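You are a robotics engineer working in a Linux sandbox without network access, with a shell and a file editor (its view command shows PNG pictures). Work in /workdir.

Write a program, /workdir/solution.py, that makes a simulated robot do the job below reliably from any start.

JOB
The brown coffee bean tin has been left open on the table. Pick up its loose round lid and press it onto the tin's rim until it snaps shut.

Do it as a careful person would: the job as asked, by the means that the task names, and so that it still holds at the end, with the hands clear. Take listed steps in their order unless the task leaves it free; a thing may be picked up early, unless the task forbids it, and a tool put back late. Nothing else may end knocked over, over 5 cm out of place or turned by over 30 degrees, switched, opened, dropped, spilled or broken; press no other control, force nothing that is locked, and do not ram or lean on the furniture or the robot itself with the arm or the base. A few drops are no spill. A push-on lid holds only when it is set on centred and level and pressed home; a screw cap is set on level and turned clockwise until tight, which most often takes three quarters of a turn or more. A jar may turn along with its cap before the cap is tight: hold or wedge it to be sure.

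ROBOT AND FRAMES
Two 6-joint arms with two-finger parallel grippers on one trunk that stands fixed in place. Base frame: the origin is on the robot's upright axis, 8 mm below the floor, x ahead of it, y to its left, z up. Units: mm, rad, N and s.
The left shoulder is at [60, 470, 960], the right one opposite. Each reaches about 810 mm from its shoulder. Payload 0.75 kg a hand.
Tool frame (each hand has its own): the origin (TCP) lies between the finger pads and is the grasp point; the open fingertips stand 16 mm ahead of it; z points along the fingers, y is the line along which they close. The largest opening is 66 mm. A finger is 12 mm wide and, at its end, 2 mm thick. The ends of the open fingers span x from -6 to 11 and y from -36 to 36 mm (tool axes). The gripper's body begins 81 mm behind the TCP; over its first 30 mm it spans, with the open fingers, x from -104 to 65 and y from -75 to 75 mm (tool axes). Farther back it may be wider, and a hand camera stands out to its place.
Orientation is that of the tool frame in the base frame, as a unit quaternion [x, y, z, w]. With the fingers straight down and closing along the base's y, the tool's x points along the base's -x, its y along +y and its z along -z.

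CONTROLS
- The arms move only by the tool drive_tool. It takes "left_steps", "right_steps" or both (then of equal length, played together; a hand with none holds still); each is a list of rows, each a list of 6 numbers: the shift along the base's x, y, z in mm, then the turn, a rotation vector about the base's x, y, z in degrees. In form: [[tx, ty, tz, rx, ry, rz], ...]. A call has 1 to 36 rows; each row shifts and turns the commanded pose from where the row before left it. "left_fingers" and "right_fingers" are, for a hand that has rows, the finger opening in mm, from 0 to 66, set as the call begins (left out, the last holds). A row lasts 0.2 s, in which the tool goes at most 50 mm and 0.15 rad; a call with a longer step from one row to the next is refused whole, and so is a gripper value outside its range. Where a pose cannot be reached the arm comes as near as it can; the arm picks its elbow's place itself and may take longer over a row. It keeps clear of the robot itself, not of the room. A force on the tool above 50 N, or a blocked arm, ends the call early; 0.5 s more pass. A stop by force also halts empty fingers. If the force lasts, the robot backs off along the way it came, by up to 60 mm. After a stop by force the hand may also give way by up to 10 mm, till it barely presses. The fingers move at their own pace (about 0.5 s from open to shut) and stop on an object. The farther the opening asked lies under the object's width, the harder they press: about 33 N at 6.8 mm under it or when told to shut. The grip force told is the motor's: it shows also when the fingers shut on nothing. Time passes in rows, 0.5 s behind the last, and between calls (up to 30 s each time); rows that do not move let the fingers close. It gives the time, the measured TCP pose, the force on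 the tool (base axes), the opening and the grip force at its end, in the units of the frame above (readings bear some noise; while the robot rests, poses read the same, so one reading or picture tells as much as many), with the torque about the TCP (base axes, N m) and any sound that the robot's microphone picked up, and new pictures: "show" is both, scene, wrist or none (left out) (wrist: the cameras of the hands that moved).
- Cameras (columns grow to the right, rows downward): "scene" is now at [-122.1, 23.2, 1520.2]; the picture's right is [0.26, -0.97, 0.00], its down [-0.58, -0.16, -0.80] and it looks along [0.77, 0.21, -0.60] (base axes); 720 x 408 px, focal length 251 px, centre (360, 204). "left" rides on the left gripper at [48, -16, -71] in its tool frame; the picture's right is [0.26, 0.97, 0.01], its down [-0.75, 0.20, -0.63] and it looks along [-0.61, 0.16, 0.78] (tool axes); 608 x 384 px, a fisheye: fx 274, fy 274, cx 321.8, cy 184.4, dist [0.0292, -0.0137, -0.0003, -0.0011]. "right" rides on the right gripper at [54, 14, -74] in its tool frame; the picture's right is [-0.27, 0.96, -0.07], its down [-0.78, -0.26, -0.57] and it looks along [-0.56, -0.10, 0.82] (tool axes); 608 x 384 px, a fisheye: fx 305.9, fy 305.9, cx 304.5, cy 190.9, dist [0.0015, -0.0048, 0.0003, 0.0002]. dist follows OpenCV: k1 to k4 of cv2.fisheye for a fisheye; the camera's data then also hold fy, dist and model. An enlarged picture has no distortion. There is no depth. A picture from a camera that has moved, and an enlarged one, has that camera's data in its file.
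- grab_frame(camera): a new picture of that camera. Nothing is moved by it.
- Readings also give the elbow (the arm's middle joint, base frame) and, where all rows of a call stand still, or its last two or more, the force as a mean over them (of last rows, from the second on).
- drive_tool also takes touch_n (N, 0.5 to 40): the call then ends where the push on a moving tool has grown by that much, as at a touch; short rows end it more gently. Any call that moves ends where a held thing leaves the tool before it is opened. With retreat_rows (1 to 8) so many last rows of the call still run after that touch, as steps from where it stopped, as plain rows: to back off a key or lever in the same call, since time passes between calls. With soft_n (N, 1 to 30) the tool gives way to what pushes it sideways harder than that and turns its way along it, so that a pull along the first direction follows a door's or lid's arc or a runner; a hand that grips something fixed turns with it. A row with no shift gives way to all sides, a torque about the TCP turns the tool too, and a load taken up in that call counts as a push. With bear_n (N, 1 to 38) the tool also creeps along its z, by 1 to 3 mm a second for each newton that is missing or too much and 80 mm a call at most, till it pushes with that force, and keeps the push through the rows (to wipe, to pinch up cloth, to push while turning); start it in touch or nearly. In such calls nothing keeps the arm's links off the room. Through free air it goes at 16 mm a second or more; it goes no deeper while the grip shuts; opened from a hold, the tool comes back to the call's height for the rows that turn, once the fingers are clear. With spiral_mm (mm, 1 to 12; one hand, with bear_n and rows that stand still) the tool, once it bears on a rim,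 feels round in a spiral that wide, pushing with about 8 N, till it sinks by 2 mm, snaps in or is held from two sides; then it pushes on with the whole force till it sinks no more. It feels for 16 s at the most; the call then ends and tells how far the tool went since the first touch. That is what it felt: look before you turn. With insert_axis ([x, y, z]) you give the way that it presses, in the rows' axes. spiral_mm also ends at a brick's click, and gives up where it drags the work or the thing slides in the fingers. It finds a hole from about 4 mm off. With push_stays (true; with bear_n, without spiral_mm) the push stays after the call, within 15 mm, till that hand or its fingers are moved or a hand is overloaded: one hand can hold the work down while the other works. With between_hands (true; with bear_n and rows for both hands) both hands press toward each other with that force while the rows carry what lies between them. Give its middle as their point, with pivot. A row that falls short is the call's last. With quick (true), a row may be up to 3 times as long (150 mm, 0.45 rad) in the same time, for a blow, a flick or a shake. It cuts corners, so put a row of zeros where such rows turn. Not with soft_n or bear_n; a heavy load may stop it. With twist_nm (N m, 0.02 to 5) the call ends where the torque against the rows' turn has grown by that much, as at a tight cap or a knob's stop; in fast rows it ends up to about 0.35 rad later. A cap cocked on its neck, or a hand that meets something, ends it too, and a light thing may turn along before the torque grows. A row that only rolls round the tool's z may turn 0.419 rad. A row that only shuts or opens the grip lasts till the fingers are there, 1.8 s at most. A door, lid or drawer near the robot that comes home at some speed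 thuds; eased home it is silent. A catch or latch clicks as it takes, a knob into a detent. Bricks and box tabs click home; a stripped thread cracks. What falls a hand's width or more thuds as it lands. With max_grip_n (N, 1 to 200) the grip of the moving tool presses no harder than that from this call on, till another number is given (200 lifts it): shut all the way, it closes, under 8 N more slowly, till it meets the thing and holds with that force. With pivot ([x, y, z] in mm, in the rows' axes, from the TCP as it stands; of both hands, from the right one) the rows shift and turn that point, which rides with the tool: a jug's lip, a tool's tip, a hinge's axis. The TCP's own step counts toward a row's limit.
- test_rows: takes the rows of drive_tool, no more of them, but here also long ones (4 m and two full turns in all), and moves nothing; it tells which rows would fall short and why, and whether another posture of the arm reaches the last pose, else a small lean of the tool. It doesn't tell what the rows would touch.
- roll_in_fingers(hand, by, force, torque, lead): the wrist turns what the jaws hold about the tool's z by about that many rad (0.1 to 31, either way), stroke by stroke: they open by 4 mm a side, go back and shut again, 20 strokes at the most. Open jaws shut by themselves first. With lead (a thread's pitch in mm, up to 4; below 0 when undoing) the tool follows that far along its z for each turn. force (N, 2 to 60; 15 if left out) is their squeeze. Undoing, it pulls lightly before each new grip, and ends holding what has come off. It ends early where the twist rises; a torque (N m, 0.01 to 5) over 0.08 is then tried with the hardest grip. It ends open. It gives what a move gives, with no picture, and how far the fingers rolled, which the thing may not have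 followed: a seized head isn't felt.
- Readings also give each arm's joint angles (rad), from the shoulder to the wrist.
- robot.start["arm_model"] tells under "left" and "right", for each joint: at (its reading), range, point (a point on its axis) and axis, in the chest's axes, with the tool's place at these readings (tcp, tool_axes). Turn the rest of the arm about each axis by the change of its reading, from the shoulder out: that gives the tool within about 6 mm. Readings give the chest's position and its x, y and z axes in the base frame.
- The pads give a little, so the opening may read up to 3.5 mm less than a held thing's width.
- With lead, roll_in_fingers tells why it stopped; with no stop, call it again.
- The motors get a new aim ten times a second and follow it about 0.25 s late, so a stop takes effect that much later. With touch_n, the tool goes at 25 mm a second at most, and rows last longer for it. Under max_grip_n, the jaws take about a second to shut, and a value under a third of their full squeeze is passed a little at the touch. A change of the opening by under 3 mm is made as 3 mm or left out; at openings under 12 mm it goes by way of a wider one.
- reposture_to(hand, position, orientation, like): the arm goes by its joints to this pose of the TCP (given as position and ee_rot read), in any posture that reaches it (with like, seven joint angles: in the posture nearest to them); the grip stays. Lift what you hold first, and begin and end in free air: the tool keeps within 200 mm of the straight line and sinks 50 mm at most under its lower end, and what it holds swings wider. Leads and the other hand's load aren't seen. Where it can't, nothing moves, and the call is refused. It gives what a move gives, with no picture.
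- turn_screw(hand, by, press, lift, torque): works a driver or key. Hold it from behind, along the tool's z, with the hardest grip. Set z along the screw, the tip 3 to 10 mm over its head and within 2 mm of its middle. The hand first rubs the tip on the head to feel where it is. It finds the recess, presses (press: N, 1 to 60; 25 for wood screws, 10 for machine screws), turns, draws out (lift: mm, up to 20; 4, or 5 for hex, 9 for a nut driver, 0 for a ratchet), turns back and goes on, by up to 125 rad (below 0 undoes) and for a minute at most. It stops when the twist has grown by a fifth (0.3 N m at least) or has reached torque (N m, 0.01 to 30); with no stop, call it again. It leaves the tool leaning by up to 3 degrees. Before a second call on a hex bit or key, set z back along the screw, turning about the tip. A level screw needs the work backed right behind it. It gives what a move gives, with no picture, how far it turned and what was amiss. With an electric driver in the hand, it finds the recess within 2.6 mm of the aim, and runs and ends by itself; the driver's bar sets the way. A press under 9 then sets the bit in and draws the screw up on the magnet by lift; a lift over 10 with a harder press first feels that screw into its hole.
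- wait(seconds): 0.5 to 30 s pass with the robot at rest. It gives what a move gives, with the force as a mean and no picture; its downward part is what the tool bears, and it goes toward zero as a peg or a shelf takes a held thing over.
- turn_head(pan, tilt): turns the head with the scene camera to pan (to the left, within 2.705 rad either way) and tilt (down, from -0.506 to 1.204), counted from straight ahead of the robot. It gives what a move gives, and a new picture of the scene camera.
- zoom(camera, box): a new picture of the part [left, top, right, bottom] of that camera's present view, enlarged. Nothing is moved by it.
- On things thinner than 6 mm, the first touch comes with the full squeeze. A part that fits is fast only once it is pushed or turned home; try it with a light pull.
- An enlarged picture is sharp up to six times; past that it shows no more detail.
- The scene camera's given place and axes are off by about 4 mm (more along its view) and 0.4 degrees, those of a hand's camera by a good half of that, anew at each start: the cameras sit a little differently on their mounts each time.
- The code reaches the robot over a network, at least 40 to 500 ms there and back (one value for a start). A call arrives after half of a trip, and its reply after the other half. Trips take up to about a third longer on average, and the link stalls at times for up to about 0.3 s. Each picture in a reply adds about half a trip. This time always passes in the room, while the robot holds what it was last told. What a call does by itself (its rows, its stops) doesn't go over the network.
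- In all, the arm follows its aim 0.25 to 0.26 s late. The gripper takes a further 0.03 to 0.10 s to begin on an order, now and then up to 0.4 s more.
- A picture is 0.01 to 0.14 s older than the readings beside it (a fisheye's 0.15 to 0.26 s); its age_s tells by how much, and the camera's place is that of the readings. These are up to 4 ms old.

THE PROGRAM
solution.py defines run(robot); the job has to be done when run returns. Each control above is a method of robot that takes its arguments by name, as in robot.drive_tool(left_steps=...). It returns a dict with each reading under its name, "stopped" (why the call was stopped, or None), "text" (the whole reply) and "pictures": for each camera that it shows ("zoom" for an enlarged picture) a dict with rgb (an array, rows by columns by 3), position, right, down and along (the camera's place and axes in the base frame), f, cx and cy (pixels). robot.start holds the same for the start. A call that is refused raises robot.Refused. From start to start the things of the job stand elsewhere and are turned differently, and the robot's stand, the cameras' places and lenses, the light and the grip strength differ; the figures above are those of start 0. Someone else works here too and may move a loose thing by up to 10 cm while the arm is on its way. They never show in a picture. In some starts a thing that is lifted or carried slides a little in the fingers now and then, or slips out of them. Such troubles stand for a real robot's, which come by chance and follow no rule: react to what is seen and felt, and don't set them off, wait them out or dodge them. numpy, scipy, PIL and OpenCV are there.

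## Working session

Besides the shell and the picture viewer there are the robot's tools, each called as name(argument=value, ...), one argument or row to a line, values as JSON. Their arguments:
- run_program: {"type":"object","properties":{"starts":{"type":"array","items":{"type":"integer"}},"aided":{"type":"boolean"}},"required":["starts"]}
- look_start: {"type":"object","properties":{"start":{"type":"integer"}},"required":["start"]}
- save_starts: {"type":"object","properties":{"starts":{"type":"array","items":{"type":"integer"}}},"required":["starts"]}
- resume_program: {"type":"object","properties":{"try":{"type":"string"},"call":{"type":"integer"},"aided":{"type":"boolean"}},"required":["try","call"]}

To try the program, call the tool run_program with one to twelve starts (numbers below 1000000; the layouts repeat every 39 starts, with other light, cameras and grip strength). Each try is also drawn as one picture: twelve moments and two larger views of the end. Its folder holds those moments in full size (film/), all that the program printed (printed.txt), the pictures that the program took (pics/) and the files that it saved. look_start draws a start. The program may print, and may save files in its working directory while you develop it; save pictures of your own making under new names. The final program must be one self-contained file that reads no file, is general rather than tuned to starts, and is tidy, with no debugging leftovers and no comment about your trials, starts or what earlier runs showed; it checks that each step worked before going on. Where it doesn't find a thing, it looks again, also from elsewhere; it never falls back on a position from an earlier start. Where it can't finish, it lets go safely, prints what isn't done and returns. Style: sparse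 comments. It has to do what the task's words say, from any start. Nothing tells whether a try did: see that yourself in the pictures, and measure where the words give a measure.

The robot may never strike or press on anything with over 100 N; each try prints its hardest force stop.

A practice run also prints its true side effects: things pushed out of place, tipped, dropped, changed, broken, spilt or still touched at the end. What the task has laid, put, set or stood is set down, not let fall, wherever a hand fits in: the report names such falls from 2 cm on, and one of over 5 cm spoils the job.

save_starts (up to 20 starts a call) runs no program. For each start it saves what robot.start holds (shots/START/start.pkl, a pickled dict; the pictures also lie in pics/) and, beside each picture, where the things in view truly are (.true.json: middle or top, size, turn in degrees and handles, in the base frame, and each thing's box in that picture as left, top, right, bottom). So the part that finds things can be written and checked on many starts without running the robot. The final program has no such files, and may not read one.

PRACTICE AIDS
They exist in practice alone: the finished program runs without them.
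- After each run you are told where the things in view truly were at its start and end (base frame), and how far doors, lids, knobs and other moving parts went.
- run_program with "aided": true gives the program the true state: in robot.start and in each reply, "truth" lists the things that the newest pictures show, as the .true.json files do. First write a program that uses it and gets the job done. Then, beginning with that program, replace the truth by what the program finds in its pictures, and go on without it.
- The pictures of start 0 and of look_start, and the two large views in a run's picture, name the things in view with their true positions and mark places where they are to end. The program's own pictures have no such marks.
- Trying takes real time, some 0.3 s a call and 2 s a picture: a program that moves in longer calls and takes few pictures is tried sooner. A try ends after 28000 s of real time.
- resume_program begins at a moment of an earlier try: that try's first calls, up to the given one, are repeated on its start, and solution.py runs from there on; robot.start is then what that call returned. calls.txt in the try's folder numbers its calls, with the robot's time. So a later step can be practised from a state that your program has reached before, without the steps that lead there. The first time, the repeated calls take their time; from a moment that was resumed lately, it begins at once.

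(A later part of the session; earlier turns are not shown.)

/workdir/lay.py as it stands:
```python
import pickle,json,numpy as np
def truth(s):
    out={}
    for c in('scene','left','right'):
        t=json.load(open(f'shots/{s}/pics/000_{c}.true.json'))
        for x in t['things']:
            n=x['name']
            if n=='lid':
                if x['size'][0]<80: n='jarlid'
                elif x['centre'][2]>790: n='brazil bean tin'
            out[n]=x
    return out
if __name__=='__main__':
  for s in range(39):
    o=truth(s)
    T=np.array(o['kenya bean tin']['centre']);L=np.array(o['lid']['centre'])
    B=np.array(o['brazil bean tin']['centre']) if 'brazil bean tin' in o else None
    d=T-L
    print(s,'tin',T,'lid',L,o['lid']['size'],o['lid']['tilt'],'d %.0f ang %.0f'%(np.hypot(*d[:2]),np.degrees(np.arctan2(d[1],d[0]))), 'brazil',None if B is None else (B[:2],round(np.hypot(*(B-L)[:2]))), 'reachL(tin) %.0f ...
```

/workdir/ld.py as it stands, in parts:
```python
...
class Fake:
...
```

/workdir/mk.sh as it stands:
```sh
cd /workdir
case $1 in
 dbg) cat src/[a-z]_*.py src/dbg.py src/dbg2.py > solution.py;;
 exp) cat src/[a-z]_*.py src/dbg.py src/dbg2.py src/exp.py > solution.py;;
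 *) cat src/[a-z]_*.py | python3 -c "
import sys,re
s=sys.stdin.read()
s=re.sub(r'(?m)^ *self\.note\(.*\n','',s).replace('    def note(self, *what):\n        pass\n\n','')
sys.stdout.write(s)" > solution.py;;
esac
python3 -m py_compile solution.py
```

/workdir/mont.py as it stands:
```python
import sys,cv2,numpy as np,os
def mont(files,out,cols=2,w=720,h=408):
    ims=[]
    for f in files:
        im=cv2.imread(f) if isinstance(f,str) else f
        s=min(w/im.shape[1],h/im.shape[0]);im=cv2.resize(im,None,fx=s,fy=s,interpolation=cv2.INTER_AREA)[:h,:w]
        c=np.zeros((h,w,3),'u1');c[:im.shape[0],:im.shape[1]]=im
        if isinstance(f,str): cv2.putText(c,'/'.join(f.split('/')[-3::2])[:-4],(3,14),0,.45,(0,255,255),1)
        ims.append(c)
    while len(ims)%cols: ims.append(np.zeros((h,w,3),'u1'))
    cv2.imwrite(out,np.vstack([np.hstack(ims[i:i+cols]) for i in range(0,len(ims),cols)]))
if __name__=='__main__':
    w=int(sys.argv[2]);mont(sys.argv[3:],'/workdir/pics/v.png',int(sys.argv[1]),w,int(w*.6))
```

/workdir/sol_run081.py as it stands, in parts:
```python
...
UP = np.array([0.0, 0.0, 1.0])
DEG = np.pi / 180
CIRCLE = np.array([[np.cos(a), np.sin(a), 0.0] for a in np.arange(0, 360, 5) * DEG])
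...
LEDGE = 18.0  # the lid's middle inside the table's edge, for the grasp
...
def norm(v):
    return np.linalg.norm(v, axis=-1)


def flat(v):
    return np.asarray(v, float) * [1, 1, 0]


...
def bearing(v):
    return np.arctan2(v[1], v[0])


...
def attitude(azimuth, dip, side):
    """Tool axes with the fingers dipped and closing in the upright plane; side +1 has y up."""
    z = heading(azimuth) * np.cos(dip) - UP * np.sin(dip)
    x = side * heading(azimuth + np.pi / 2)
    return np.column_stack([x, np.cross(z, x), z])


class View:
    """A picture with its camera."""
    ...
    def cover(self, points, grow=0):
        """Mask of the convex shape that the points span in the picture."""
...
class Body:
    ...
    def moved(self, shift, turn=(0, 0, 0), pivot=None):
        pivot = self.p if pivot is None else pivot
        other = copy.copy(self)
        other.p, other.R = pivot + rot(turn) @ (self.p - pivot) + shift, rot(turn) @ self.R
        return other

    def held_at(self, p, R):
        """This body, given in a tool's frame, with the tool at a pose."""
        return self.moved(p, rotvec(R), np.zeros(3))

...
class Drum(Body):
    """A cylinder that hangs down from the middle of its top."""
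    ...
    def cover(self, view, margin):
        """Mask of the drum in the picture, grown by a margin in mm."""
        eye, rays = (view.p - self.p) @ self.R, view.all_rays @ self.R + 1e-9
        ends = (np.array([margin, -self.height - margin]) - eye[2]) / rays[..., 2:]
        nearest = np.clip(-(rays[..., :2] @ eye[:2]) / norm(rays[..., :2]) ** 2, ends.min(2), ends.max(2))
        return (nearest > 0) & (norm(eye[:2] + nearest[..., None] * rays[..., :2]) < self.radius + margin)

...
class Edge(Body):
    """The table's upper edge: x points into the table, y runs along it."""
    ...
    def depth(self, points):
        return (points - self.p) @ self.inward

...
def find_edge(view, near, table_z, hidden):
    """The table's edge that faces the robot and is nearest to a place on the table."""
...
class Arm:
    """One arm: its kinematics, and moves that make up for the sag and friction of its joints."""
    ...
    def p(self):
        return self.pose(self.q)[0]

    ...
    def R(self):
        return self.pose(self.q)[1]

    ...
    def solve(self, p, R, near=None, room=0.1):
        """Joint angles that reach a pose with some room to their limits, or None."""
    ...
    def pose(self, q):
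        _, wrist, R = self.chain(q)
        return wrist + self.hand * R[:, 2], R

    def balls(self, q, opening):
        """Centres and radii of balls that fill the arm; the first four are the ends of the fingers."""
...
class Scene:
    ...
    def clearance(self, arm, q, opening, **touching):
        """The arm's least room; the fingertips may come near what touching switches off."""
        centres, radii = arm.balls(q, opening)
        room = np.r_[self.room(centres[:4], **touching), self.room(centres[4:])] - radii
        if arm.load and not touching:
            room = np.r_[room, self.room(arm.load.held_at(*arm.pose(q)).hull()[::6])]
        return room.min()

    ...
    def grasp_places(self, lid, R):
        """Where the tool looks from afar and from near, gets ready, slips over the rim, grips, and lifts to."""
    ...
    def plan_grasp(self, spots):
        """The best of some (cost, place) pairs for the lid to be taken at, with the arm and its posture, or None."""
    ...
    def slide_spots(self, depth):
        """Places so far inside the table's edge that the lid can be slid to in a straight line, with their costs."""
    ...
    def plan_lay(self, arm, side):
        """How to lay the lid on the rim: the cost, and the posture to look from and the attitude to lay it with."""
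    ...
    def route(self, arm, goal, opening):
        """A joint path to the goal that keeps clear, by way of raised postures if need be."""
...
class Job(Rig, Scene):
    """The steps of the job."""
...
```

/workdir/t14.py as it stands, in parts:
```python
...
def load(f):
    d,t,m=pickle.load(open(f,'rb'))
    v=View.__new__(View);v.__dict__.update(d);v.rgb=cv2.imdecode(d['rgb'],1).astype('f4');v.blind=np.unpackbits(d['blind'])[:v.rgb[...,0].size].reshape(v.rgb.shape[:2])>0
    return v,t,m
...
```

View /workdir/pics/v.png

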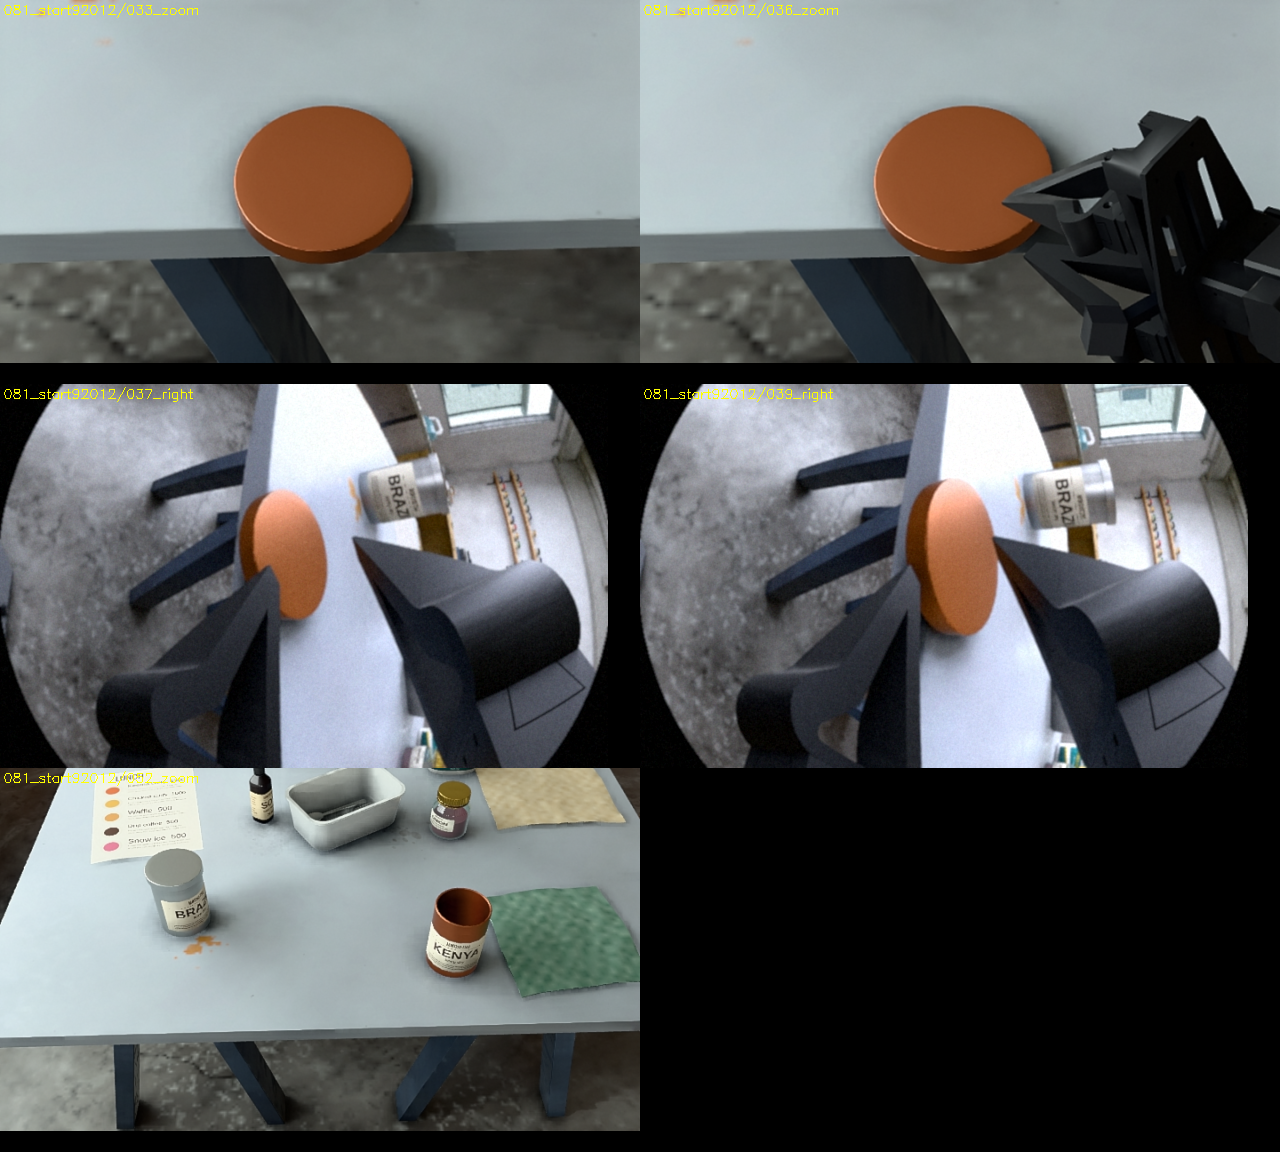

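```bash
cd /workdir && cat > solution.py <<'E'
def run(robot):
    s=robot.start
    print(s['text'])
    r=robot.grab_frame(camera='right')
    for x in r.get('truth',[]): print(x['name'],x['centre'],x.get('tilt'))
    r=robot.zoom(camera='scene',box=[280,170,460,300])
    for x in r.get('truth',[]): print(x['name'],x['centre'],x.get('tilt'))
E
```

```text
(no output)
```

resume_program(
  try="runs/081_start92012",
  call=36,
  aided=true,
)

```text
start 92012: the program ran to its end; ended at 71 s after 2 calls; force stops 0; side effects: kenya tin/cap is still touched; picture: runs/082_start92012/film.png
truly, at the start (base frame, mm): kenya bean tin middle [542.0, -214.0, 781.0], turned -99.0 degrees; lid middle [482.0, 98.0, 729.0], turned -141.0 degrees; table wiping cloth middle [586.0, -404.0, 724.0], its own corners [[458.0, -310.0, 724.0], [489.0, -526.0, 724.0], [707.0, -496.0, 724.0], [676.0, -280.0, 724.0]], 100% lying open; lid middle [632.0, 231.0, 836.0], turned -35.0 degrees
truly, at the end (base frame, mm): kenya bean tin middle [542.0, -214.0, 781.0], turned -99.0 degrees; lid middle [451.0, 87.0, 772.0], turned -140.0 degrees; brazil bean tin middle [632.0, 231.0, 781.0], turned -35.0 degrees; lid middle [632.0, 231.0, 836.0], turned -35.0 degrees
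time_s: 70.4
left_position: [310.2, 471.9, 1090.9]
left_ee_rot: [-0.002, 1.0, 0.004, 0.0]
left_force: [12.5, -1.5, 5.5]
left_ft_torque: [-0.02, -0.4, 0.0]
left_grip_width: 0.0
left_grip_force: 18.9
left_joint angles: [-0.002, -0.354, 0.0, 1.829, -0.007, 1.669, 0.0]
left_elbow: [12.0, 470.2, 1262.0]
right_position: [407.3, 66.7, 784.5]
right_ee_rot: [0.227, 0.814, 0.507, 0.168]
right_force: [-3.1, -2.5, -8.7]
right_ft_torque: [0.32, -0.15, -0.08]
right_grip_width: 10.8
right_grip_force: 26.1
right_joint angles: [1.004, 0.887, 0.0, 1.574, 0.051, -0.449, 1.485]
right_elbow: [205.0, -242.1, 1102.9]
right joints allow a turn about the tool's z of: [1.571, -4.538]
chest position: [-0.0, -0.0, 960.1]
chest axes: [[1.0, 0.0, 0.0], [0.0, 1.0, 0.0], [0.0, 0.0, 1.0]]
head pan, tilt: [-0.002, 0.86]
kenya bean tin [542.0, -214.0, 781.0] 0
lid [451.0, 87.0, 772.0] 26
brazil bean tin [632.0, 231.0, 781.0] 0
lid [632.0, 231.0, 836.0] 0
kenya bean tin [542.0, -214.0, 781.0] 0
lid [451.0, 87.0, 772.0] 26
brazil bean tin [632.0, 231.0, 781.0] 0
lid [632.0, 231.0, 836.0] 0
```

resume_program(
  try="runs/081_start92012",
  call=37,
  aided=true,
)

```text
start 92012: the program ran to its end; ended at 73 s after 2 calls; force stops 0; side effects: none; picture: runs/083_start92012/film.png
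truly, at the start (base frame, mm): kenya bean tin middle [542.0, -214.0, 781.0], turned -99.0 degrees; lid middle [482.0, 98.0, 729.0], turned -141.0 degrees; table wiping cloth middle [586.0, -404.0, 724.0], its own corners [[458.0, -310.0, 724.0], [489.0, -526.0, 724.0], [707.0, -496.0, 724.0], [676.0, -280.0, 724.0]], 100% lying open; lid middle [632.0, 231.0, 836.0], turned -35.0 degrees
truly, at the end (base frame, mm): kenya bean tin middle [542.0, -214.0, 781.0], turned -99.0 degrees; lid middle [496.0, 49.0, 729.0], turned 14.0 degrees; lid middle [632.0, 231.0, 836.0], turned -35.0 degrees; brazil bean tin middle [632.0, 231.0, 781.0], turned -35.0 degrees; table wiping cloth middle [586.0, -404.0, 724.0], its own corners [[458.0, -310.0, 724.0], [489.0, -526.0, 724.0], [707.0, -496.0, 724.0], [676.0, -280.0, 724.0]], 100% lying open; curry spoon middle [886.0, -56.0, 731.0], turned 122.0 degrees
time_s: 73.0
left_position: [310.2, 471.8, 1090.9]
left_ee_rot: [-0.002, 1.0, 0.004, 0.0]
left_force: [-0.6, -0.7, -0.5]
left_ft_torque: [0.02, -0.27, 0.03]
left_grip_width: 0.0
left_grip_force: 18.9
left_joint angles: [-0.002, -0.354, 0.0, 1.829, -0.007, 1.669, 0.0]
left_elbow: [12.0, 470.2, 1262.0]
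right_position: [446.7, -15.7, 875.4]
right_ee_rot: [0.329, 0.737, 0.539, 0.24]
right_force: [0.5, 1.2, -1.3]
right_ft_torque: [0.17, -0.17, -0.04]
right_grip_width: 0.0
right_grip_force: 20.5
right_joint angles: [0.929, 0.616, 0.0, 1.854, 0.33, -0.609, 1.356]
right_elbow: [193.0, -292.1, 1170.9]
right joints allow a turn about the tool's z of: [1.571, -4.363]
chest position: [-0.0, -0.0, 960.1]
chest axes: [[1.0, 0.0, 0.0], [0.0, 1.0, 0.0], [0.0, 0.0, 1.0]]
head pan, tilt: [-0.002, 0.86]
stopped in row 7 (right hand): the held thing left the tool; the commanded pose is now the measured one
kenya bean tin [542.0, -214.0, 781.0] 0
lid [496.0, 49.0, 729.0] 180
lid [632.0, 231.0, 836.0] 0
brazil bean tin [632.0, 231.0, 781.0] 0
table wiping cloth [586.0, -404.0, 724.0] None
curry spoon [886.0, -56.0, 731.0] 0
kenya bean tin [542.0, -214.0, 781.0] 0
lid [496.0, 49.0, 729.0] 180
lid [632.0, 231.0, 836.0] 0
brazil bean tin [632.0, 231.0, 781.0] 0
table wiping cloth [586.0, -404.0, 724.0] None
curry spoon [886.0, -56.0, 731.0] 0
```

resume_program(
  try="runs/081_start92012",
  call=39,
  aided=true,
)

```text
start 92012: the program ran to its end; ended at 80 s after 2 calls; force stops 0; side effects: none; picture: runs/084_start92012/film.png
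truly, at the start (base frame, mm): kenya bean tin middle [542.0, -214.0, 781.0], turned -99.0 degrees; lid middle [482.0, 98.0, 729.0], turned -141.0 degrees; table wiping cloth middle [586.0, -404.0, 724.0], its own corners [[458.0, -310.0, 724.0], [489.0, -526.0, 724.0], [707.0, -496.0, 724.0], [676.0, -280.0, 724.0]], 100% lying open; lid middle [632.0, 231.0, 836.0], turned -35.0 degrees
truly, at the end (base frame, mm): kenya bean tin middle [542.0, -214.0, 781.0], turned -99.0 degrees
time_s: 79.8
left_position: [310.2, 471.8, 1090.9]
left_ee_rot: [-0.002, 1.0, 0.004, 0.0]
left_force: [-0.7, -0.7, -0.6]
left_ft_torque: [0.02, -0.27, 0.03]
left_grip_width: 0.0
left_grip_force: 18.9
left_joint angles: [-0.002, -0.354, 0.0, 1.829, -0.007, 1.669, 0.0]
left_elbow: [12.0, 470.2, 1262.0]
right_position: [309.8, -463.5, 1088.6]
right_ee_rot: [-0.005, 1.0, -0.003, 0.003]
right_force: [11.8, 2.2, 3.8]
right_ft_torque: [0.09, -0.33, -0.03]
right_grip_width: 0.0
right_grip_force: 20.5
right_joint angles: [0.031, -0.361, 0.0, 1.843, -0.005, 1.653, 0.019]
right_elbow: [10.0, -472.1, 1261.9]
right joints allow a turn about the tool's z of: [2.967, -2.967]
chest position: [-0.0, -0.0, 960.1]
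chest axes: [[1.0, 0.0, 0.0], [0.0, 1.0, 0.0], [0.0, 0.0, 1.0]]
head pan, tilt: [-0.002, 0.86]
kenya bean tin [542.0, -214.0, 781.0] 0
kenya bean tin [542.0, -214.0, 781.0] 0
```

```bash
cd /workdir && python3 mont.py 2 640 $(ls runs/082_start92012/pics/*{right,zoom}.png | grep -v 000_) $(ls runs/083_start92012/pics/*{right,zoom}.png | grep -v 000_); ls runs/082_start92012/pics runs/083_start92012/pics
```

```text
runs/082_start92012/pics:
048_right.json
048_right.png
049_zoom.json
049_zoom.png

runs/083_start92012/pics:
049_right.json
049_right.png
050_zoom.json
050_zoom.png
```

View /workdir/pics/v.png

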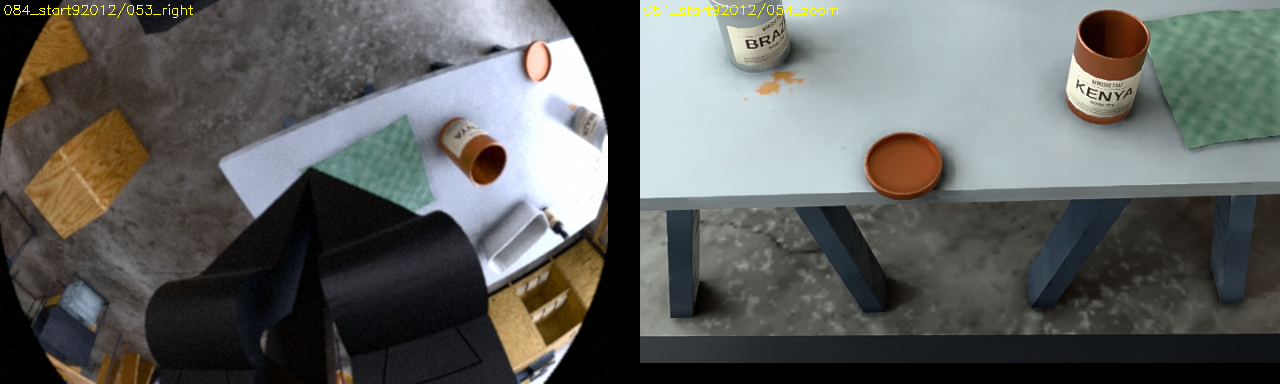

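```bash
cd /workdir && cp solution.py probe_state.py && sh mk.sh && cmp solution.py sol_run081.py && echo restored; ls runs/084_start92012/pics runs/084_start92012/film runs/081_start92012/film; python3 mont.py 2 640 $(ls runs/084_start92012/pics/*{right,zoom}.png | grep -v 000_)
```

```text
restored
runs/081_start92012/film:
00_0s.png
01_33s.png
02_80s.png
03_107s.png
04_148s.png
05_194s.png
06_252s.png
07_297s.png
08_366s.png
09_393s.png
10_436s.png
11_473s.png

runs/084_start92012/film:
00_68s.png
01_68s.png
02_74s.png
03_74s.png
04_74s.png
05_74s.png
06_80s.png
07_80s.png
08_80s.png
09_80s.png
10_80s.png
11_80s.png

runs/084_start92012/pics:
053_right.json
053_right.png
054_zoom.json
054_zoom.png
```

View /workdir/pics/v.png

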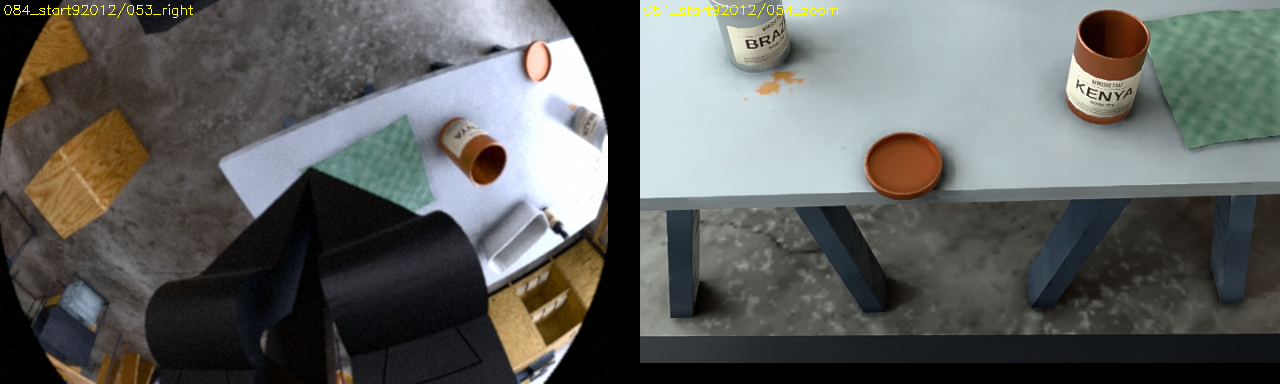

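```bash
cd /workdir && ls -t *.py | head -50 | tr '\n' ' '; echo; grep -l "plan_grasp\|next_spot" *.py | grep -v sol_; ls shots | wc -l; ls *.pkl *.json 2>/dev/null; nproc
```

```text
solution.py probe_state.py sol_run081.py peek.py sol_run070.py t16.py t15.py sol_run067.py t14.py t13.py probe.py t12.py sol_run040.py t11.py t10.py e7.py exp_drop.py exp_resume.py t9.py e6.py e5.py t8.py rel.py lib.py t7.py e4.py e3.py e2.py e1.py ed.py t5.py t6.py t4.py t3.py t2.py t1.py ld.py mont.py ortho.py lay.py 
e2.py
e3.py
solution.py
t11.py
t5.py
t9.py
73
2
```

```bash
cd /workdir && cat lib.py; echo ----; cat t9.py; echo ----; cat t11.py; echo ---; cat ld.py; echo ---; cat exp_drop.py
```

```text
from ld import *
from lay import truth
from mont import mont
import glob,time
for f in sorted(glob.glob('/workdir/src/[a-z]_*.py')): exec(compile(open(f).read(),f,'exec'))
def draw(v,bodies,im=None):
    im=np.ascontiguousarray(v.rgb[...,::-1].astype('u1')) if im is None else im
    im[cv2.morphologyEx(v.blind.astype('u1'),cv2.MORPH_GRADIENT,np.ones((2,2)))>0]=(255,0,255)
    for b,c in zip(bodies,[(0,255,0),(255,255,0),(0,0,255),(255,0,0)]*3):
        if b is not None:
            for u in b.trace(v)[1]: cv2.circle(im,tuple(int(x) for x in np.clip(u*16,-1e5,1e5)),14,c,-1,cv2.LINE_AA,4)
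    return im
def undump(f):
    d,tr,more=pickle.load(open(f,'rb'))
    v=View.__new__(View);v.__dict__.update(d);v.rgb=cv2.imdecode(d['rgb'],1).astype('f4')
    v.blind=np.unpackbits(d['blind'])[:v.size.prod()].reshape(v.size[::-1])>0
    return v,tr,more
----
from lib import *
j=Job(Fake(4));a=j.arms[1]
j.edge=Edge([382.7,-288,713.7],rot(0.045*UP))
j.tin=Drum([451.3,-199.3,829.7],42,116);j.lid=Drum([434.6,-288,724.3],45.5,12);j.upturned=True
t=time.time();s=j.next_spot();print(s-j.lid.p,time.time()-t)
c,(arm,q,off)=j.plan_slide(s);R=arm.pose(q)[1];print(c,q,off)
for m in np.linspace(j.lid.p,s,5): print(arm.solve(m+off-TIP*R[:,2],R,q))
----
from lib import *
j=Job(Fake(4))
j.edge=Edge([420,0,713.7],rot(0.0*UP))
for tin,lid in (([474,45],[596,135]),([474,45],[690,100]),([474,45],[660,40]),([474,45],[620,20]),([520,-60],[620,-60]),([600,-200],[640,0]),([500,-200],[600,-200]),([500,-200],[720,-200])):
    j.tin=Drum([*tin,829.7],42,116);j.lid=Drum([*lid,725.7],45.5,12)
    out=[]
    try:
        for k in range(5):
            t=time.time();s=j.next_spot();c,(arm,q,off)=j.plan_slide(s)
            out.append((s[:2].round().tolist(),arm.name,off[:2].round().tolist(),round(np.arcsin(-arm.pose(q)[1][2,2])/DEG),round(time.time()-t,1)))
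            j.lid=j.lid.moved(s-j.lid.p)
            if j.edge.depth(s)<30: break
    except Setback as e: out.append(str(e))
    print(tin,lid,out)
---
import json,cv2,numpy as np,sys
sys.path.insert(0,'/workdir/src')
np.set_printoptions(precision=2,suppress=True,linewidth=200)
def data(f):
    d=json.load(open(f[:-4]+'.json'));d['rgb']=np.ascontiguousarray(cv2.imread(f)[...,::-1]);return d
import pickle
class Fake:
    def __init__(s,n=0): s.start=pickle.load(open(f'/workdir/shots/{n}/start.pkl','rb'))
---
_drive=Arm.drive
ST=dict(n=0,at=None)
def drive(self,rows,fingers=None,**k):
    rows=np.asarray(rows,float)
    if self.load and ST['at'] is not None:
        cut=ST['at']-ST['n'];ST['n']+=len(rows)
        if cut<len(rows)-1:
            cut=max(cut,1);ST['at']=None
            _drive(self,rows[:cut],fingers,**k)
            self.rig.call('grab_frame',camera='scene')
            self.rig.note('DROP',self)
            _drive(self,np.zeros((2,6)),66);_drive(self,np.zeros((2,6)),0)
            rows=rows[cut:]
    _drive(self,rows,fingers,**k)
Arm.drive=drive
def run(robot):
    ST['at']=int(abs(robot.start['left_position'][0]*10+robot.start['right_position'][1]*10))%26
    print('drop at',ST['at'])
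    Job(robot).run()
```

```bash
cd /workdir && cat lay.py | head -30; cat t5.py | head -30
```

```text
import pickle,json,numpy as np
def truth(s):
    out={}
    for c in('scene','left','right'):
        t=json.load(open(f'shots/{s}/pics/000_{c}.true.json'))
        for x in t['things']:
            n=x['name']
            if n=='lid':
                if x['size'][0]<80: n='jarlid'
                elif x['centre'][2]>790: n='brazil bean tin'
            out[n]=x
    return out
if __name__=='__main__':
  for s in range(39):
    o=truth(s)
    T=np.array(o['kenya bean tin']['centre']);L=np.array(o['lid']['centre'])
    B=np.array(o['brazil bean tin']['centre']) if 'brazil bean tin' in o else None
    d=T-L
    print(s,'tin',T,'lid',L,o['lid']['size'],o['lid']['tilt'],'d %.0f ang %.0f'%(np.hypot(*d[:2]),np.degrees(np.arctan2(d[1],d[0]))), 'brazil',None if B is None else (B[:2],round(np.hypot(*(B-L)[:2]))), 'reachL(tin) %.0f R(lid) %.0f L(lid) %.0f R(tin) %.0f'%(np.hypot(T[0]-60,T[1]-470),np.hypot(L[0]-60,L[1]+470),np.hypot(L[0]-60,L[1]-470),np.hypot(T[0]-60,T[1]+470)))
from lib import *
ims=[]
for d in sorted(glob.glob('runs/012_*')):
    s=int(d.split('start')[1]);t=truth(s);t0=time.time()
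    v=View(data(d+'/pics/003_zoom.png'))
    rig=Rig(Fake(s));S=Scene(rig.arms)
    S.tin=tin=find_tin(v,840);S.lid=lid=find_lid(v,tin)
    hid=v.cover(tin.hull(),4)|v.cover(lid.hull(),4)
    S.edge=e=find_edge(v,lid.p,tin.p[2]-116,hid);t0=time.time()
    S.others=find_other_tins(v,tin,e,hid);t1=time.time()
    print(s,[((o.p-t.get('brazil bean tin',{'centre':0})['centre'])[:2].round(),round(o.support,2)) for o in S.others],round(t1-t0,1))
    sp=S.edge_spots();t2=time.time()
    spot,arm,q=S.plan_grasp(sp);R=arm.pose(q)[1];t3=time.time()
    c,(a2,q2,off)=S.plan_slide(spot);R2=a2.pose(q2)[1]
    cp,qp=S.plan_placing(arm)
    cq,(a3,q3,_)=S.plan_touch([tin.p+8*UP],[0*UP],tin=False)
    print('   edge %.0f'%(bearing(e.inward)/DEG),'aside %.0f'%((spot-lid.p)@e.along),arm.name,'skew %.0f dip %.0f'%(bearing(R[:,2]@e.R)/DEG,-np.arcsin(R[2,2])/DEG),q,[round(S.clearance(arm,arm.solve(p,R,q),32,table=False)) for p in S.grasp_places(lid.moved(spot-lid.p),R)],'drag',a2.name,round(c),q2,off@e.R,round(S.clearance(a2,a2.solve(a2.pose(q2)[0]-45*UP,R2),0,table=False)),'place',round(cp),qp,'press',a3.name,round(cq),round(t2-t1,1),round(t3-t2,1))
    for a,g in((a2,q2),(arm,q)):
        t0=time.time();path=S.route(a,g,32);print('     ',len(path),min(round(S.clearance(a,x,32)) for x in path),round(time.time()-t0,1),end='')
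    print()
```

```bash
cd /workdir && cp -r src src_v7 && cat > t17a.py <<'E'
from lib import *
out={}
for s in range(39):
    t=truth(s);j=Job(Fake(s))
    v=View(j.last['pictures']['scene'])
    T=np.array(t['kenya bean tin']['centre']);L=np.array(t['lid']['centre'])
    j.tin=Drum(T+58*UP,42,116);j.lid=Drum(L+6*UP,45.5,12)
    for arm in j.arms:
        for c,r in zip(*arm.balls(arm.q,66)): v.blind|=v.cover(c+(r+8)*CIRCLE[::4]@v.R.T)
    j.edge=find_edge(v,L,T[2]-58,v.blind)
    if 'brazil bean tin' in t: j.others=[Drum([*t['brazil bean tin']['centre'][:2],T[2]+61],45.5,119)]
    spot,arm,q=j.plan_grasp(j.slide_spots(LEDGE));R=arm.pose(q)[1]
    lid=j.lid.moved(spot-j.lid.p)
    ready,around,grip,lifted=j.grasp_places(lid,R)[2:]
    level=attitude(bearing(R[:,2]),0,np.sign(R[2,1]));held=level.T
    goal=j.plan_lay(arm,arm.sign)[1][0]
    out[s]=dict(tin=j.tin.p,edge=(j.edge.p,j.edge.R),others=[o.p for o in j.others],arm=j.arms.index(arm),q=arm.solve(lifted,R,q),goal=goal,load=(flat(lid.p-around)@level+6*held[:,2],held))
    print(s,arm.name,'tin depth %.0f lid %.0f'%(j.edge.depth(T),j.edge.depth(L)),'others',[round(j.edge.depth(o.p)) for o in j.others],'dip %.0f'%(-np.arcsin(R[2,2])/DEG),'edge x %.0f'%j.edge.p[0],'gap %.0f'%abs((spot-T)@j.edge.along),flush=True)
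pickle.dump(out,open('carry.pkl','wb'))
E
python3 t17a.py
cat > t17.py <<'E'
from lib import *
out=pickle.load(open('carry.pkl','rb'))
j=Job(Fake(0));tot=[]
for s,o in out.items():
    arm=j.arms[o['arm']]
    j.tin=Drum(o['tin'],42,116);j.edge=Edge(*o['edge']);j.others=[Drum(p,45.5,119) for p in o['others']]
    arm.load=Drum(o['load'][0],45.5,12,o['load'][1])
    Arm.q=property(lambda self:o['q'])
    t=time.time();path=[o['q']]+list(j.route(arm,o['goal'],11));t=time.time()-t
    P=np.array([arm.load.held_at(*arm.pose(q)).p for q in path]);d=j.edge.depth(P)
    L=norm(np.diff(P,axis=0));near=(L*((d[1:]+d[:-1])/2<80)).sum();tot.append((L.sum(),near))
    print(s,'room',round(min(j.clearance(arm,q,11) for q in path)),'%.1fs'%t,' '.join('%d/%d'%(a,b) for a,b in zip(d,P[:,2]-j.edge.p[2])))
print('length, of it within 80 of the edge',np.mean(tot,0))
E
python3 t17.py
```

```text
0 right tin depth 73 lid 75 others [223] dip 16 edge x 442 gap 198
1 right tin depth 177 lid 69 others [295] dip 24 edge x 369 gap 249
2 right tin depth 113 lid 78 others [295] dip 24 edge x 413 gap 192
3 right tin depth 85 lid 94 others [236] dip 24 edge x 408 gap 225
4 right tin depth 65 lid 65 others [271] dip 24 edge x 368 gap 249
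5 right tin depth 179 lid 78 others [331] dip 24 edge x 352 gap 229
6 right tin depth 191 lid 74 others [263] dip 24 edge x 370 gap 210
7 right tin depth 56 lid 82 others [244] dip 20 edge x 425 gap 301
8 right tin depth 144 lid 81 others [] dip 16 edge x 446 gap 309
9 right tin depth 208 lid 60 others [234] dip 16 edge x 452 gap 233
10 right tin depth 96 lid 73 others [228] dip 16 edge x 444 gap 251
11 right tin depth 131 lid 82 others [236] dip 20 edge x 400 gap 314
12 left tin depth 64 lid 82 others [] dip 8 edge x 540 gap 151
13 right tin depth 131 lid 85 others [174] dip 8 edge x 414 gap 125
14 right tin depth 137 lid 79 others [172] dip 16 edge x 457 gap 192Traceback (most recent call last):
  File "/workdir/t17a.py", line 12, in <module>
    spot,arm,q=j.plan_grasp(j.slide_spots(LEDGE));R=arm.pose(q)[1]
    ^^^^^^^^^^
TypeError: cannot unpack non-iterable NoneType object
Traceback (most recent call last):
  File "/workdir/t17.py", line 2, in <module>
    out=pickle.load(open('carry.pkl','rb'))
                    ~~~~^^^^^^^^^^^^^^^^^^
FileNotFoundError: [Errno 2] No such file or directory: 'carry.pkl'
```

```bash
cd /workdir && cat > t17a.py <<'E'
from lib import *
out={};scenes={}
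for d in sorted(glob.glob('runs/0[3-8]*_start*'),reverse=True):
    s=int(d.split('start')[1])%39
    if s in scenes: continue
    for f in sorted(glob.glob(d+'/head0[01]*.pkl')):
        _,tr,more=pickle.load(open(f,'rb'))
        if len(more)==3 and all(m is not None for m in more) and more[1][0][2]<more[0][0][2]-50 and int(f[-7:-4])>5:
            scenes[s]=(tr,more);break
print(len(scenes))
for s,(tr,more) in sorted(scenes.items()):
    j=Job(Fake(0))
    j.tin=Drum(more[0][0],42,116);j.lid=Drum(more[1][0],45.5,12);j.edge=Edge(*more[2]);T=j.tin.p
    if 'other' in tr: j.others=[Drum([*tr['other']['centre'][:2],T[2]+3],45.5,119)]
    plan=j.plan_grasp(j.slide_spots(LEDGE))
    if not plan: print(s,'no plan');continue
    spot,arm,q=plan;R=arm.pose(q)[1]
    lid=j.lid.moved(spot-j.lid.p)
    ready,around,grip,lifted=j.grasp_places(lid,R)[2:]
    level=attitude(bearing(R[:,2]),0,np.sign(R[2,1]));held=level.T
    goal=j.plan_lay(arm,arm.sign)[1][0]
    out[s]=dict(tin=j.tin.p,edge=(j.edge.p,j.edge.R),others=[o.p for o in j.others],arm=j.arms.index(arm),q=arm.solve(lifted,R,q),goal=goal,load=(flat(lid.p-around)@level+6*held[:,2],held))
    print(s,arm.name,'tin depth %.0f lid %.0f'%(j.edge.depth(T),j.edge.depth(j.lid.p)),'others',[round(j.edge.depth(o.p)) for o in j.others],'dip %.0f'%(-np.arcsin(R[2,2])/DEG),'edge x %.0f'%j.edge.p[0],'gap %.0f'%abs((spot-T)@j.edge.along),flush=True)
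pickle.dump(out,open('carry.pkl','wb'))
E
python3 t17a.py && python3 t17.py
```

```text
38
0 right tin depth 57 lid 66 others [218] dip 16 edge x 452 gap 199
1 right tin depth 176 lid 70 others [] dip 24 edge x 369 gap 250
3 right tin depth 72 lid 83 others [221] dip 24 edge x 421 gap 225
4 right tin depth 73 lid 52 others [] dip 24 edge x 383 gap 113
5 right tin depth 180 lid 77 others [] dip 24 edge x 364 gap 229
6 right tin depth 186 lid 71 others [270] dip 24 edge x 367 gap 212
7 right tin depth 47 lid 71 others [] dip 20 edge x 442 gap 302
8 right tin depth 148 lid 84 others [] dip 16 edge x 444 gap 309
9 right tin depth 215 lid 66 others [] dip 20 edge x 450 gap 234
10 right tin depth 99 lid 78 others [] dip 20 edge x 435 gap 252
11 right tin depth 134 lid 83 others [] dip 24 edge x 395 gap 314
12 left tin depth 57 lid 76 others [] dip 8 edge x 528 gap 151
13 right tin depth 126 lid 83 others [175] dip 8 edge x 419 gap 126
14 right tin depth 133 lid 77 others [] dip 16 edge x 465 gap 193
15 left tin depth 43 lid 84 others [] dip 8 edge x 499 gap 126
16 right tin depth 61 lid 74 others [228] dip 8 edge x 418 gap 189
17 right tin depth 117 lid 85 others [] dip 16 edge x 442 gap 246
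18 right tin depth 200 lid 70 others [] dip 20 edge x 412 gap 198
19 right tin depth 169 lid 78 others [] dip 20 edge x 420 gap 242
20 right tin depth 53 lid 69 others [] dip 8 edge x 481 gap 175
21 right tin depth 212 lid 73 others [] dip 16 edge x 473 gap 243
22 right tin depth 56 lid 77 others [209] dip 12 edge x 370 gap 211
23 right tin depth 162 lid 80 others [244] dip 24 edge x 401 gap 105
24 right tin depth 129 lid 80 others [] dip 16 edge x 461 gap 193
25 right tin depth 59 lid 66 others [] dip 16 edge x 481 gap 129
26 right tin depth 124 lid 84 others [218] dip 16 edge x 460 gap 179
27 right tin depth 131 lid 82 others [] dip 16 edge x 414 gap 285
28 right tin depth 137 lid 78 others [] dip 20 edge x 405 gap 167
29 left tin depth 117 lid 72 others [170] dip 8 edge x 467 gap 114
30 right tin depth 132 lid 76 others [] dip 20 edge x 440 gap 200
31 right tin depth 194 lid 78 others [] dip 16 edge x 460 gap 234
32 right tin depth 160 lid 69 others [] dip 20 edge x 420 gap 278
33 right tin depth 138 lid 78 others [] dip 20 edge x 416 gap 118
34 right tin depth 66 lid 81 others [163] dip 16 edge x 486 gap 123
35 right tin depth 59 lid 71 others [221] dip 12 edge x 340 gap 179
36 left tin depth 69 lid 70 others [] dip 8 edge x 582 gap 268
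37 right tin depth 66 lid 75 others [226] dip 8 edge x 379 gap 120
38 right tin depth 127 lid 69 others [] dip 20 edge x 417 gap 194
0 room 25 0.0s 43/49 31/56 19/64 7/71 -5/79 10/105 22/131 33/155 40/178 45/200 48/220 48/239 46/256 47/226 46/196
1 room 23 0.0s 44/52 45/83 44/112 60/123 76/133 91/142 106/151 119/159 130/167 140/174 147/181 151/187 152/192 150/197
3 room 25 0.1s 45/54 37/80 28/105 19/128 9/149 -1/169 -13/186 -24/201 -36/214 -13/218 7/222 25/225 42/227 56/228 67/228 77/228 85/226 90/224 93/220 95/216 94/212 92/207 88/202 81/197
4 room 23 0.0s 44/53 36/64 26/74 14/83 33/109 47/137 58/166 65/196 68/227 76/218 82/208 87/197
5 room 24 0.0s 44/53 63/74 81/94 97/114 112/134 125/153 137/172 146/190 154/208 160/225 165/241 167/257 168/227 167/197
6 room 23 0.0s 44/52 64/73 82/93 99/113 114/133 128/152 140/171 150/189 158/207 165/224 170/241 173/257 174/227 173/197
7 room 27 0.1s 44/53 45/83 44/113 67/130 88/147 105/164 120/179 133/194 142/207 149/220 154/231 156/240 156/248 154/255 149/260 143/264 135/267 125/268 113/267 99/266 84/264 67/260 49/256 50/226 49/196
8 room 25 0.0s 43/49 31/56 19/64 7/71 -5/79 16/91 36/102 54/114 70/125 85/136 98/147 108/157 117/167 125/177 130/187 133/196
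9 room 26 0.0s 44/52 65/71 85/90 104/108 121/126 137/144 151/161 164/178 175/195 184/211 192/227 198/242 202/256 203/226 202/196
10 room 26 0.0s 44/52 45/82 44/112 56/121 67/130 76/140 82/149 86/159 89/168 89/177 87/187 83/196
11 room 25 0.0s 45/54 37/61 28/69 19/76 10/84 27/97 43/109 59/122 73/134 85/145 96/156 104/167 109/177 112/187 112/197
12 room 26 0.0s 44/44 49/75 51/105 51/135 48/165 44/194 49/196 52/197 53/198 51/198 48/197 43/196
13 room 26 0.0s 43/43 48/69 51/95 52/121 51/145 48/170 43/193 60/194 75/194 89/195 101/195 112/196
14 room 26 0.0s 43/49 35/78 26/105 15/131 4/156 -8/179 13/181 34/183 54/186 72/188 88/191 103/193 117/196
15 room 27 0.0s 44/44 36/74 26/102 14/128 0/152 -15/174 -4/179 6/184 14/188 21/191 26/194 29/196
16 room 25 0.0s 44/43 49/74 51/105 51/135 49/165 44/193 49/194 52/194 53/195 53/195 51/196 48/196
17 room 26 0.0s 43/49 44/79 43/109 58/119 71/129 82/139 91/149 98/159 103/169 105/178 105/187 104/196
18 room 25 0.0s 44/51 63/71 82/90 99/110 115/129 130/148 143/167 155/185 166/204 175/222 183/239 189/257 190/226 189/197
19 room 26 0.0s 44/52 45/82 44/112 66/121 86/131 103/140 118/150 130/159 141/169 148/178 154/187 157/197
20 room 25 0.0s 44/42 49/73 52/104 52/134 49/164 44/192 47/193 48/194 47/195 44/195 39/196
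21 room 25 0.0s 43/49 26/59 9/69 -8/79 15/91 39/102 61/114 83/125 103/136 122/147 140/158 156/168 171/178 185/187 197/196
22 room 26 0.0s 43/46 52/71 58/95 62/119 64/143 64/167 61/190 56/212 50/235 41/256 42/226 41/196
23 room 24 0.0s 45/53 45/84 45/113 64/134 83/155 100/176 116/196 130/217 143/237 153/257 155/227 153/197
24 room 25 0.0s 43/49 36/77 27/105 17/131 6/156 -5/179 16/181 36/183 55/186 72/188 88/191 101/193 114/196
25 room 26 0.0s 43/49 35/78 26/105 15/132 4/156 -8/179 5/183 17/187 26/190 34/192 40/194 44/196 46/196 46/196
26 room 26 0.0s 43/49 35/78 26/106 16/132 4/156 -8/179 15/182 37/185 58/188 76/191 93/193 108/196
27 room 26 0.0s 43/49 44/79 43/109 58/119 71/129 83/138 93/147 102/156 108/164 113/173 115/181 115/189 113/196
28 room 26 0.0s 44/52 38/81 32/108 24/134 14/159 4/182 31/184 55/186 77/189 97/191 114/194 128/197
29 room 27 0.0s 44/45 49/71 51/97 52/122 51/147 48/172 44/195 59/197 73/198 84/198 94/197 102/196
30 room 26 0.0s 44/52 38/81 30/108 21/134 11/159 0/182 21/183 42/184 61/186 77/188 92/191 105/193 115/196
31 room 26 0.0s 43/49 44/80 43/109 65/120 86/130 105/140 122/150 137/160 150/169 161/178 171/187 178/196
32 room 25 0.0s 44/51 45/82 44/111 66/120 85/129 101/137 115/146 126/154 135/163 142/171 146/180 147/188 147/197
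33 room 25 0.0s 44/52 39/81 32/109 24/135 14/159 4/182 33/185 60/188 85/191 108/194 129/197
34 room 25 0.0s 43/49 35/77 25/105 14/131 2/156 -11/179 2/184 15/188 25/191 34/194 41/196 46/197 49/198 51/197 52/196
35 room 26 0.0s 42/47 44/77 42/107 51/129 57/152 60/174 60/195 57/216 52/237 44/256 46/226 44/196
36 room 27 0.0s 44/44 45/74 44/104 54/117 63/128 69/140 72/151 73/161 72/171 68/180 62/188 54/196
37 room 25 0.0s 43/43 48/69 51/95 52/120 51/145 48/169 43/193 48/194 52/195 53/196 52/196
38 room 26 0.0s 44/52 45/82 44/112 59/126 73/139 85/152 95/164 103/176 107/186 109/196
length, of it within 80 of the edge [363.18 228.04]
```

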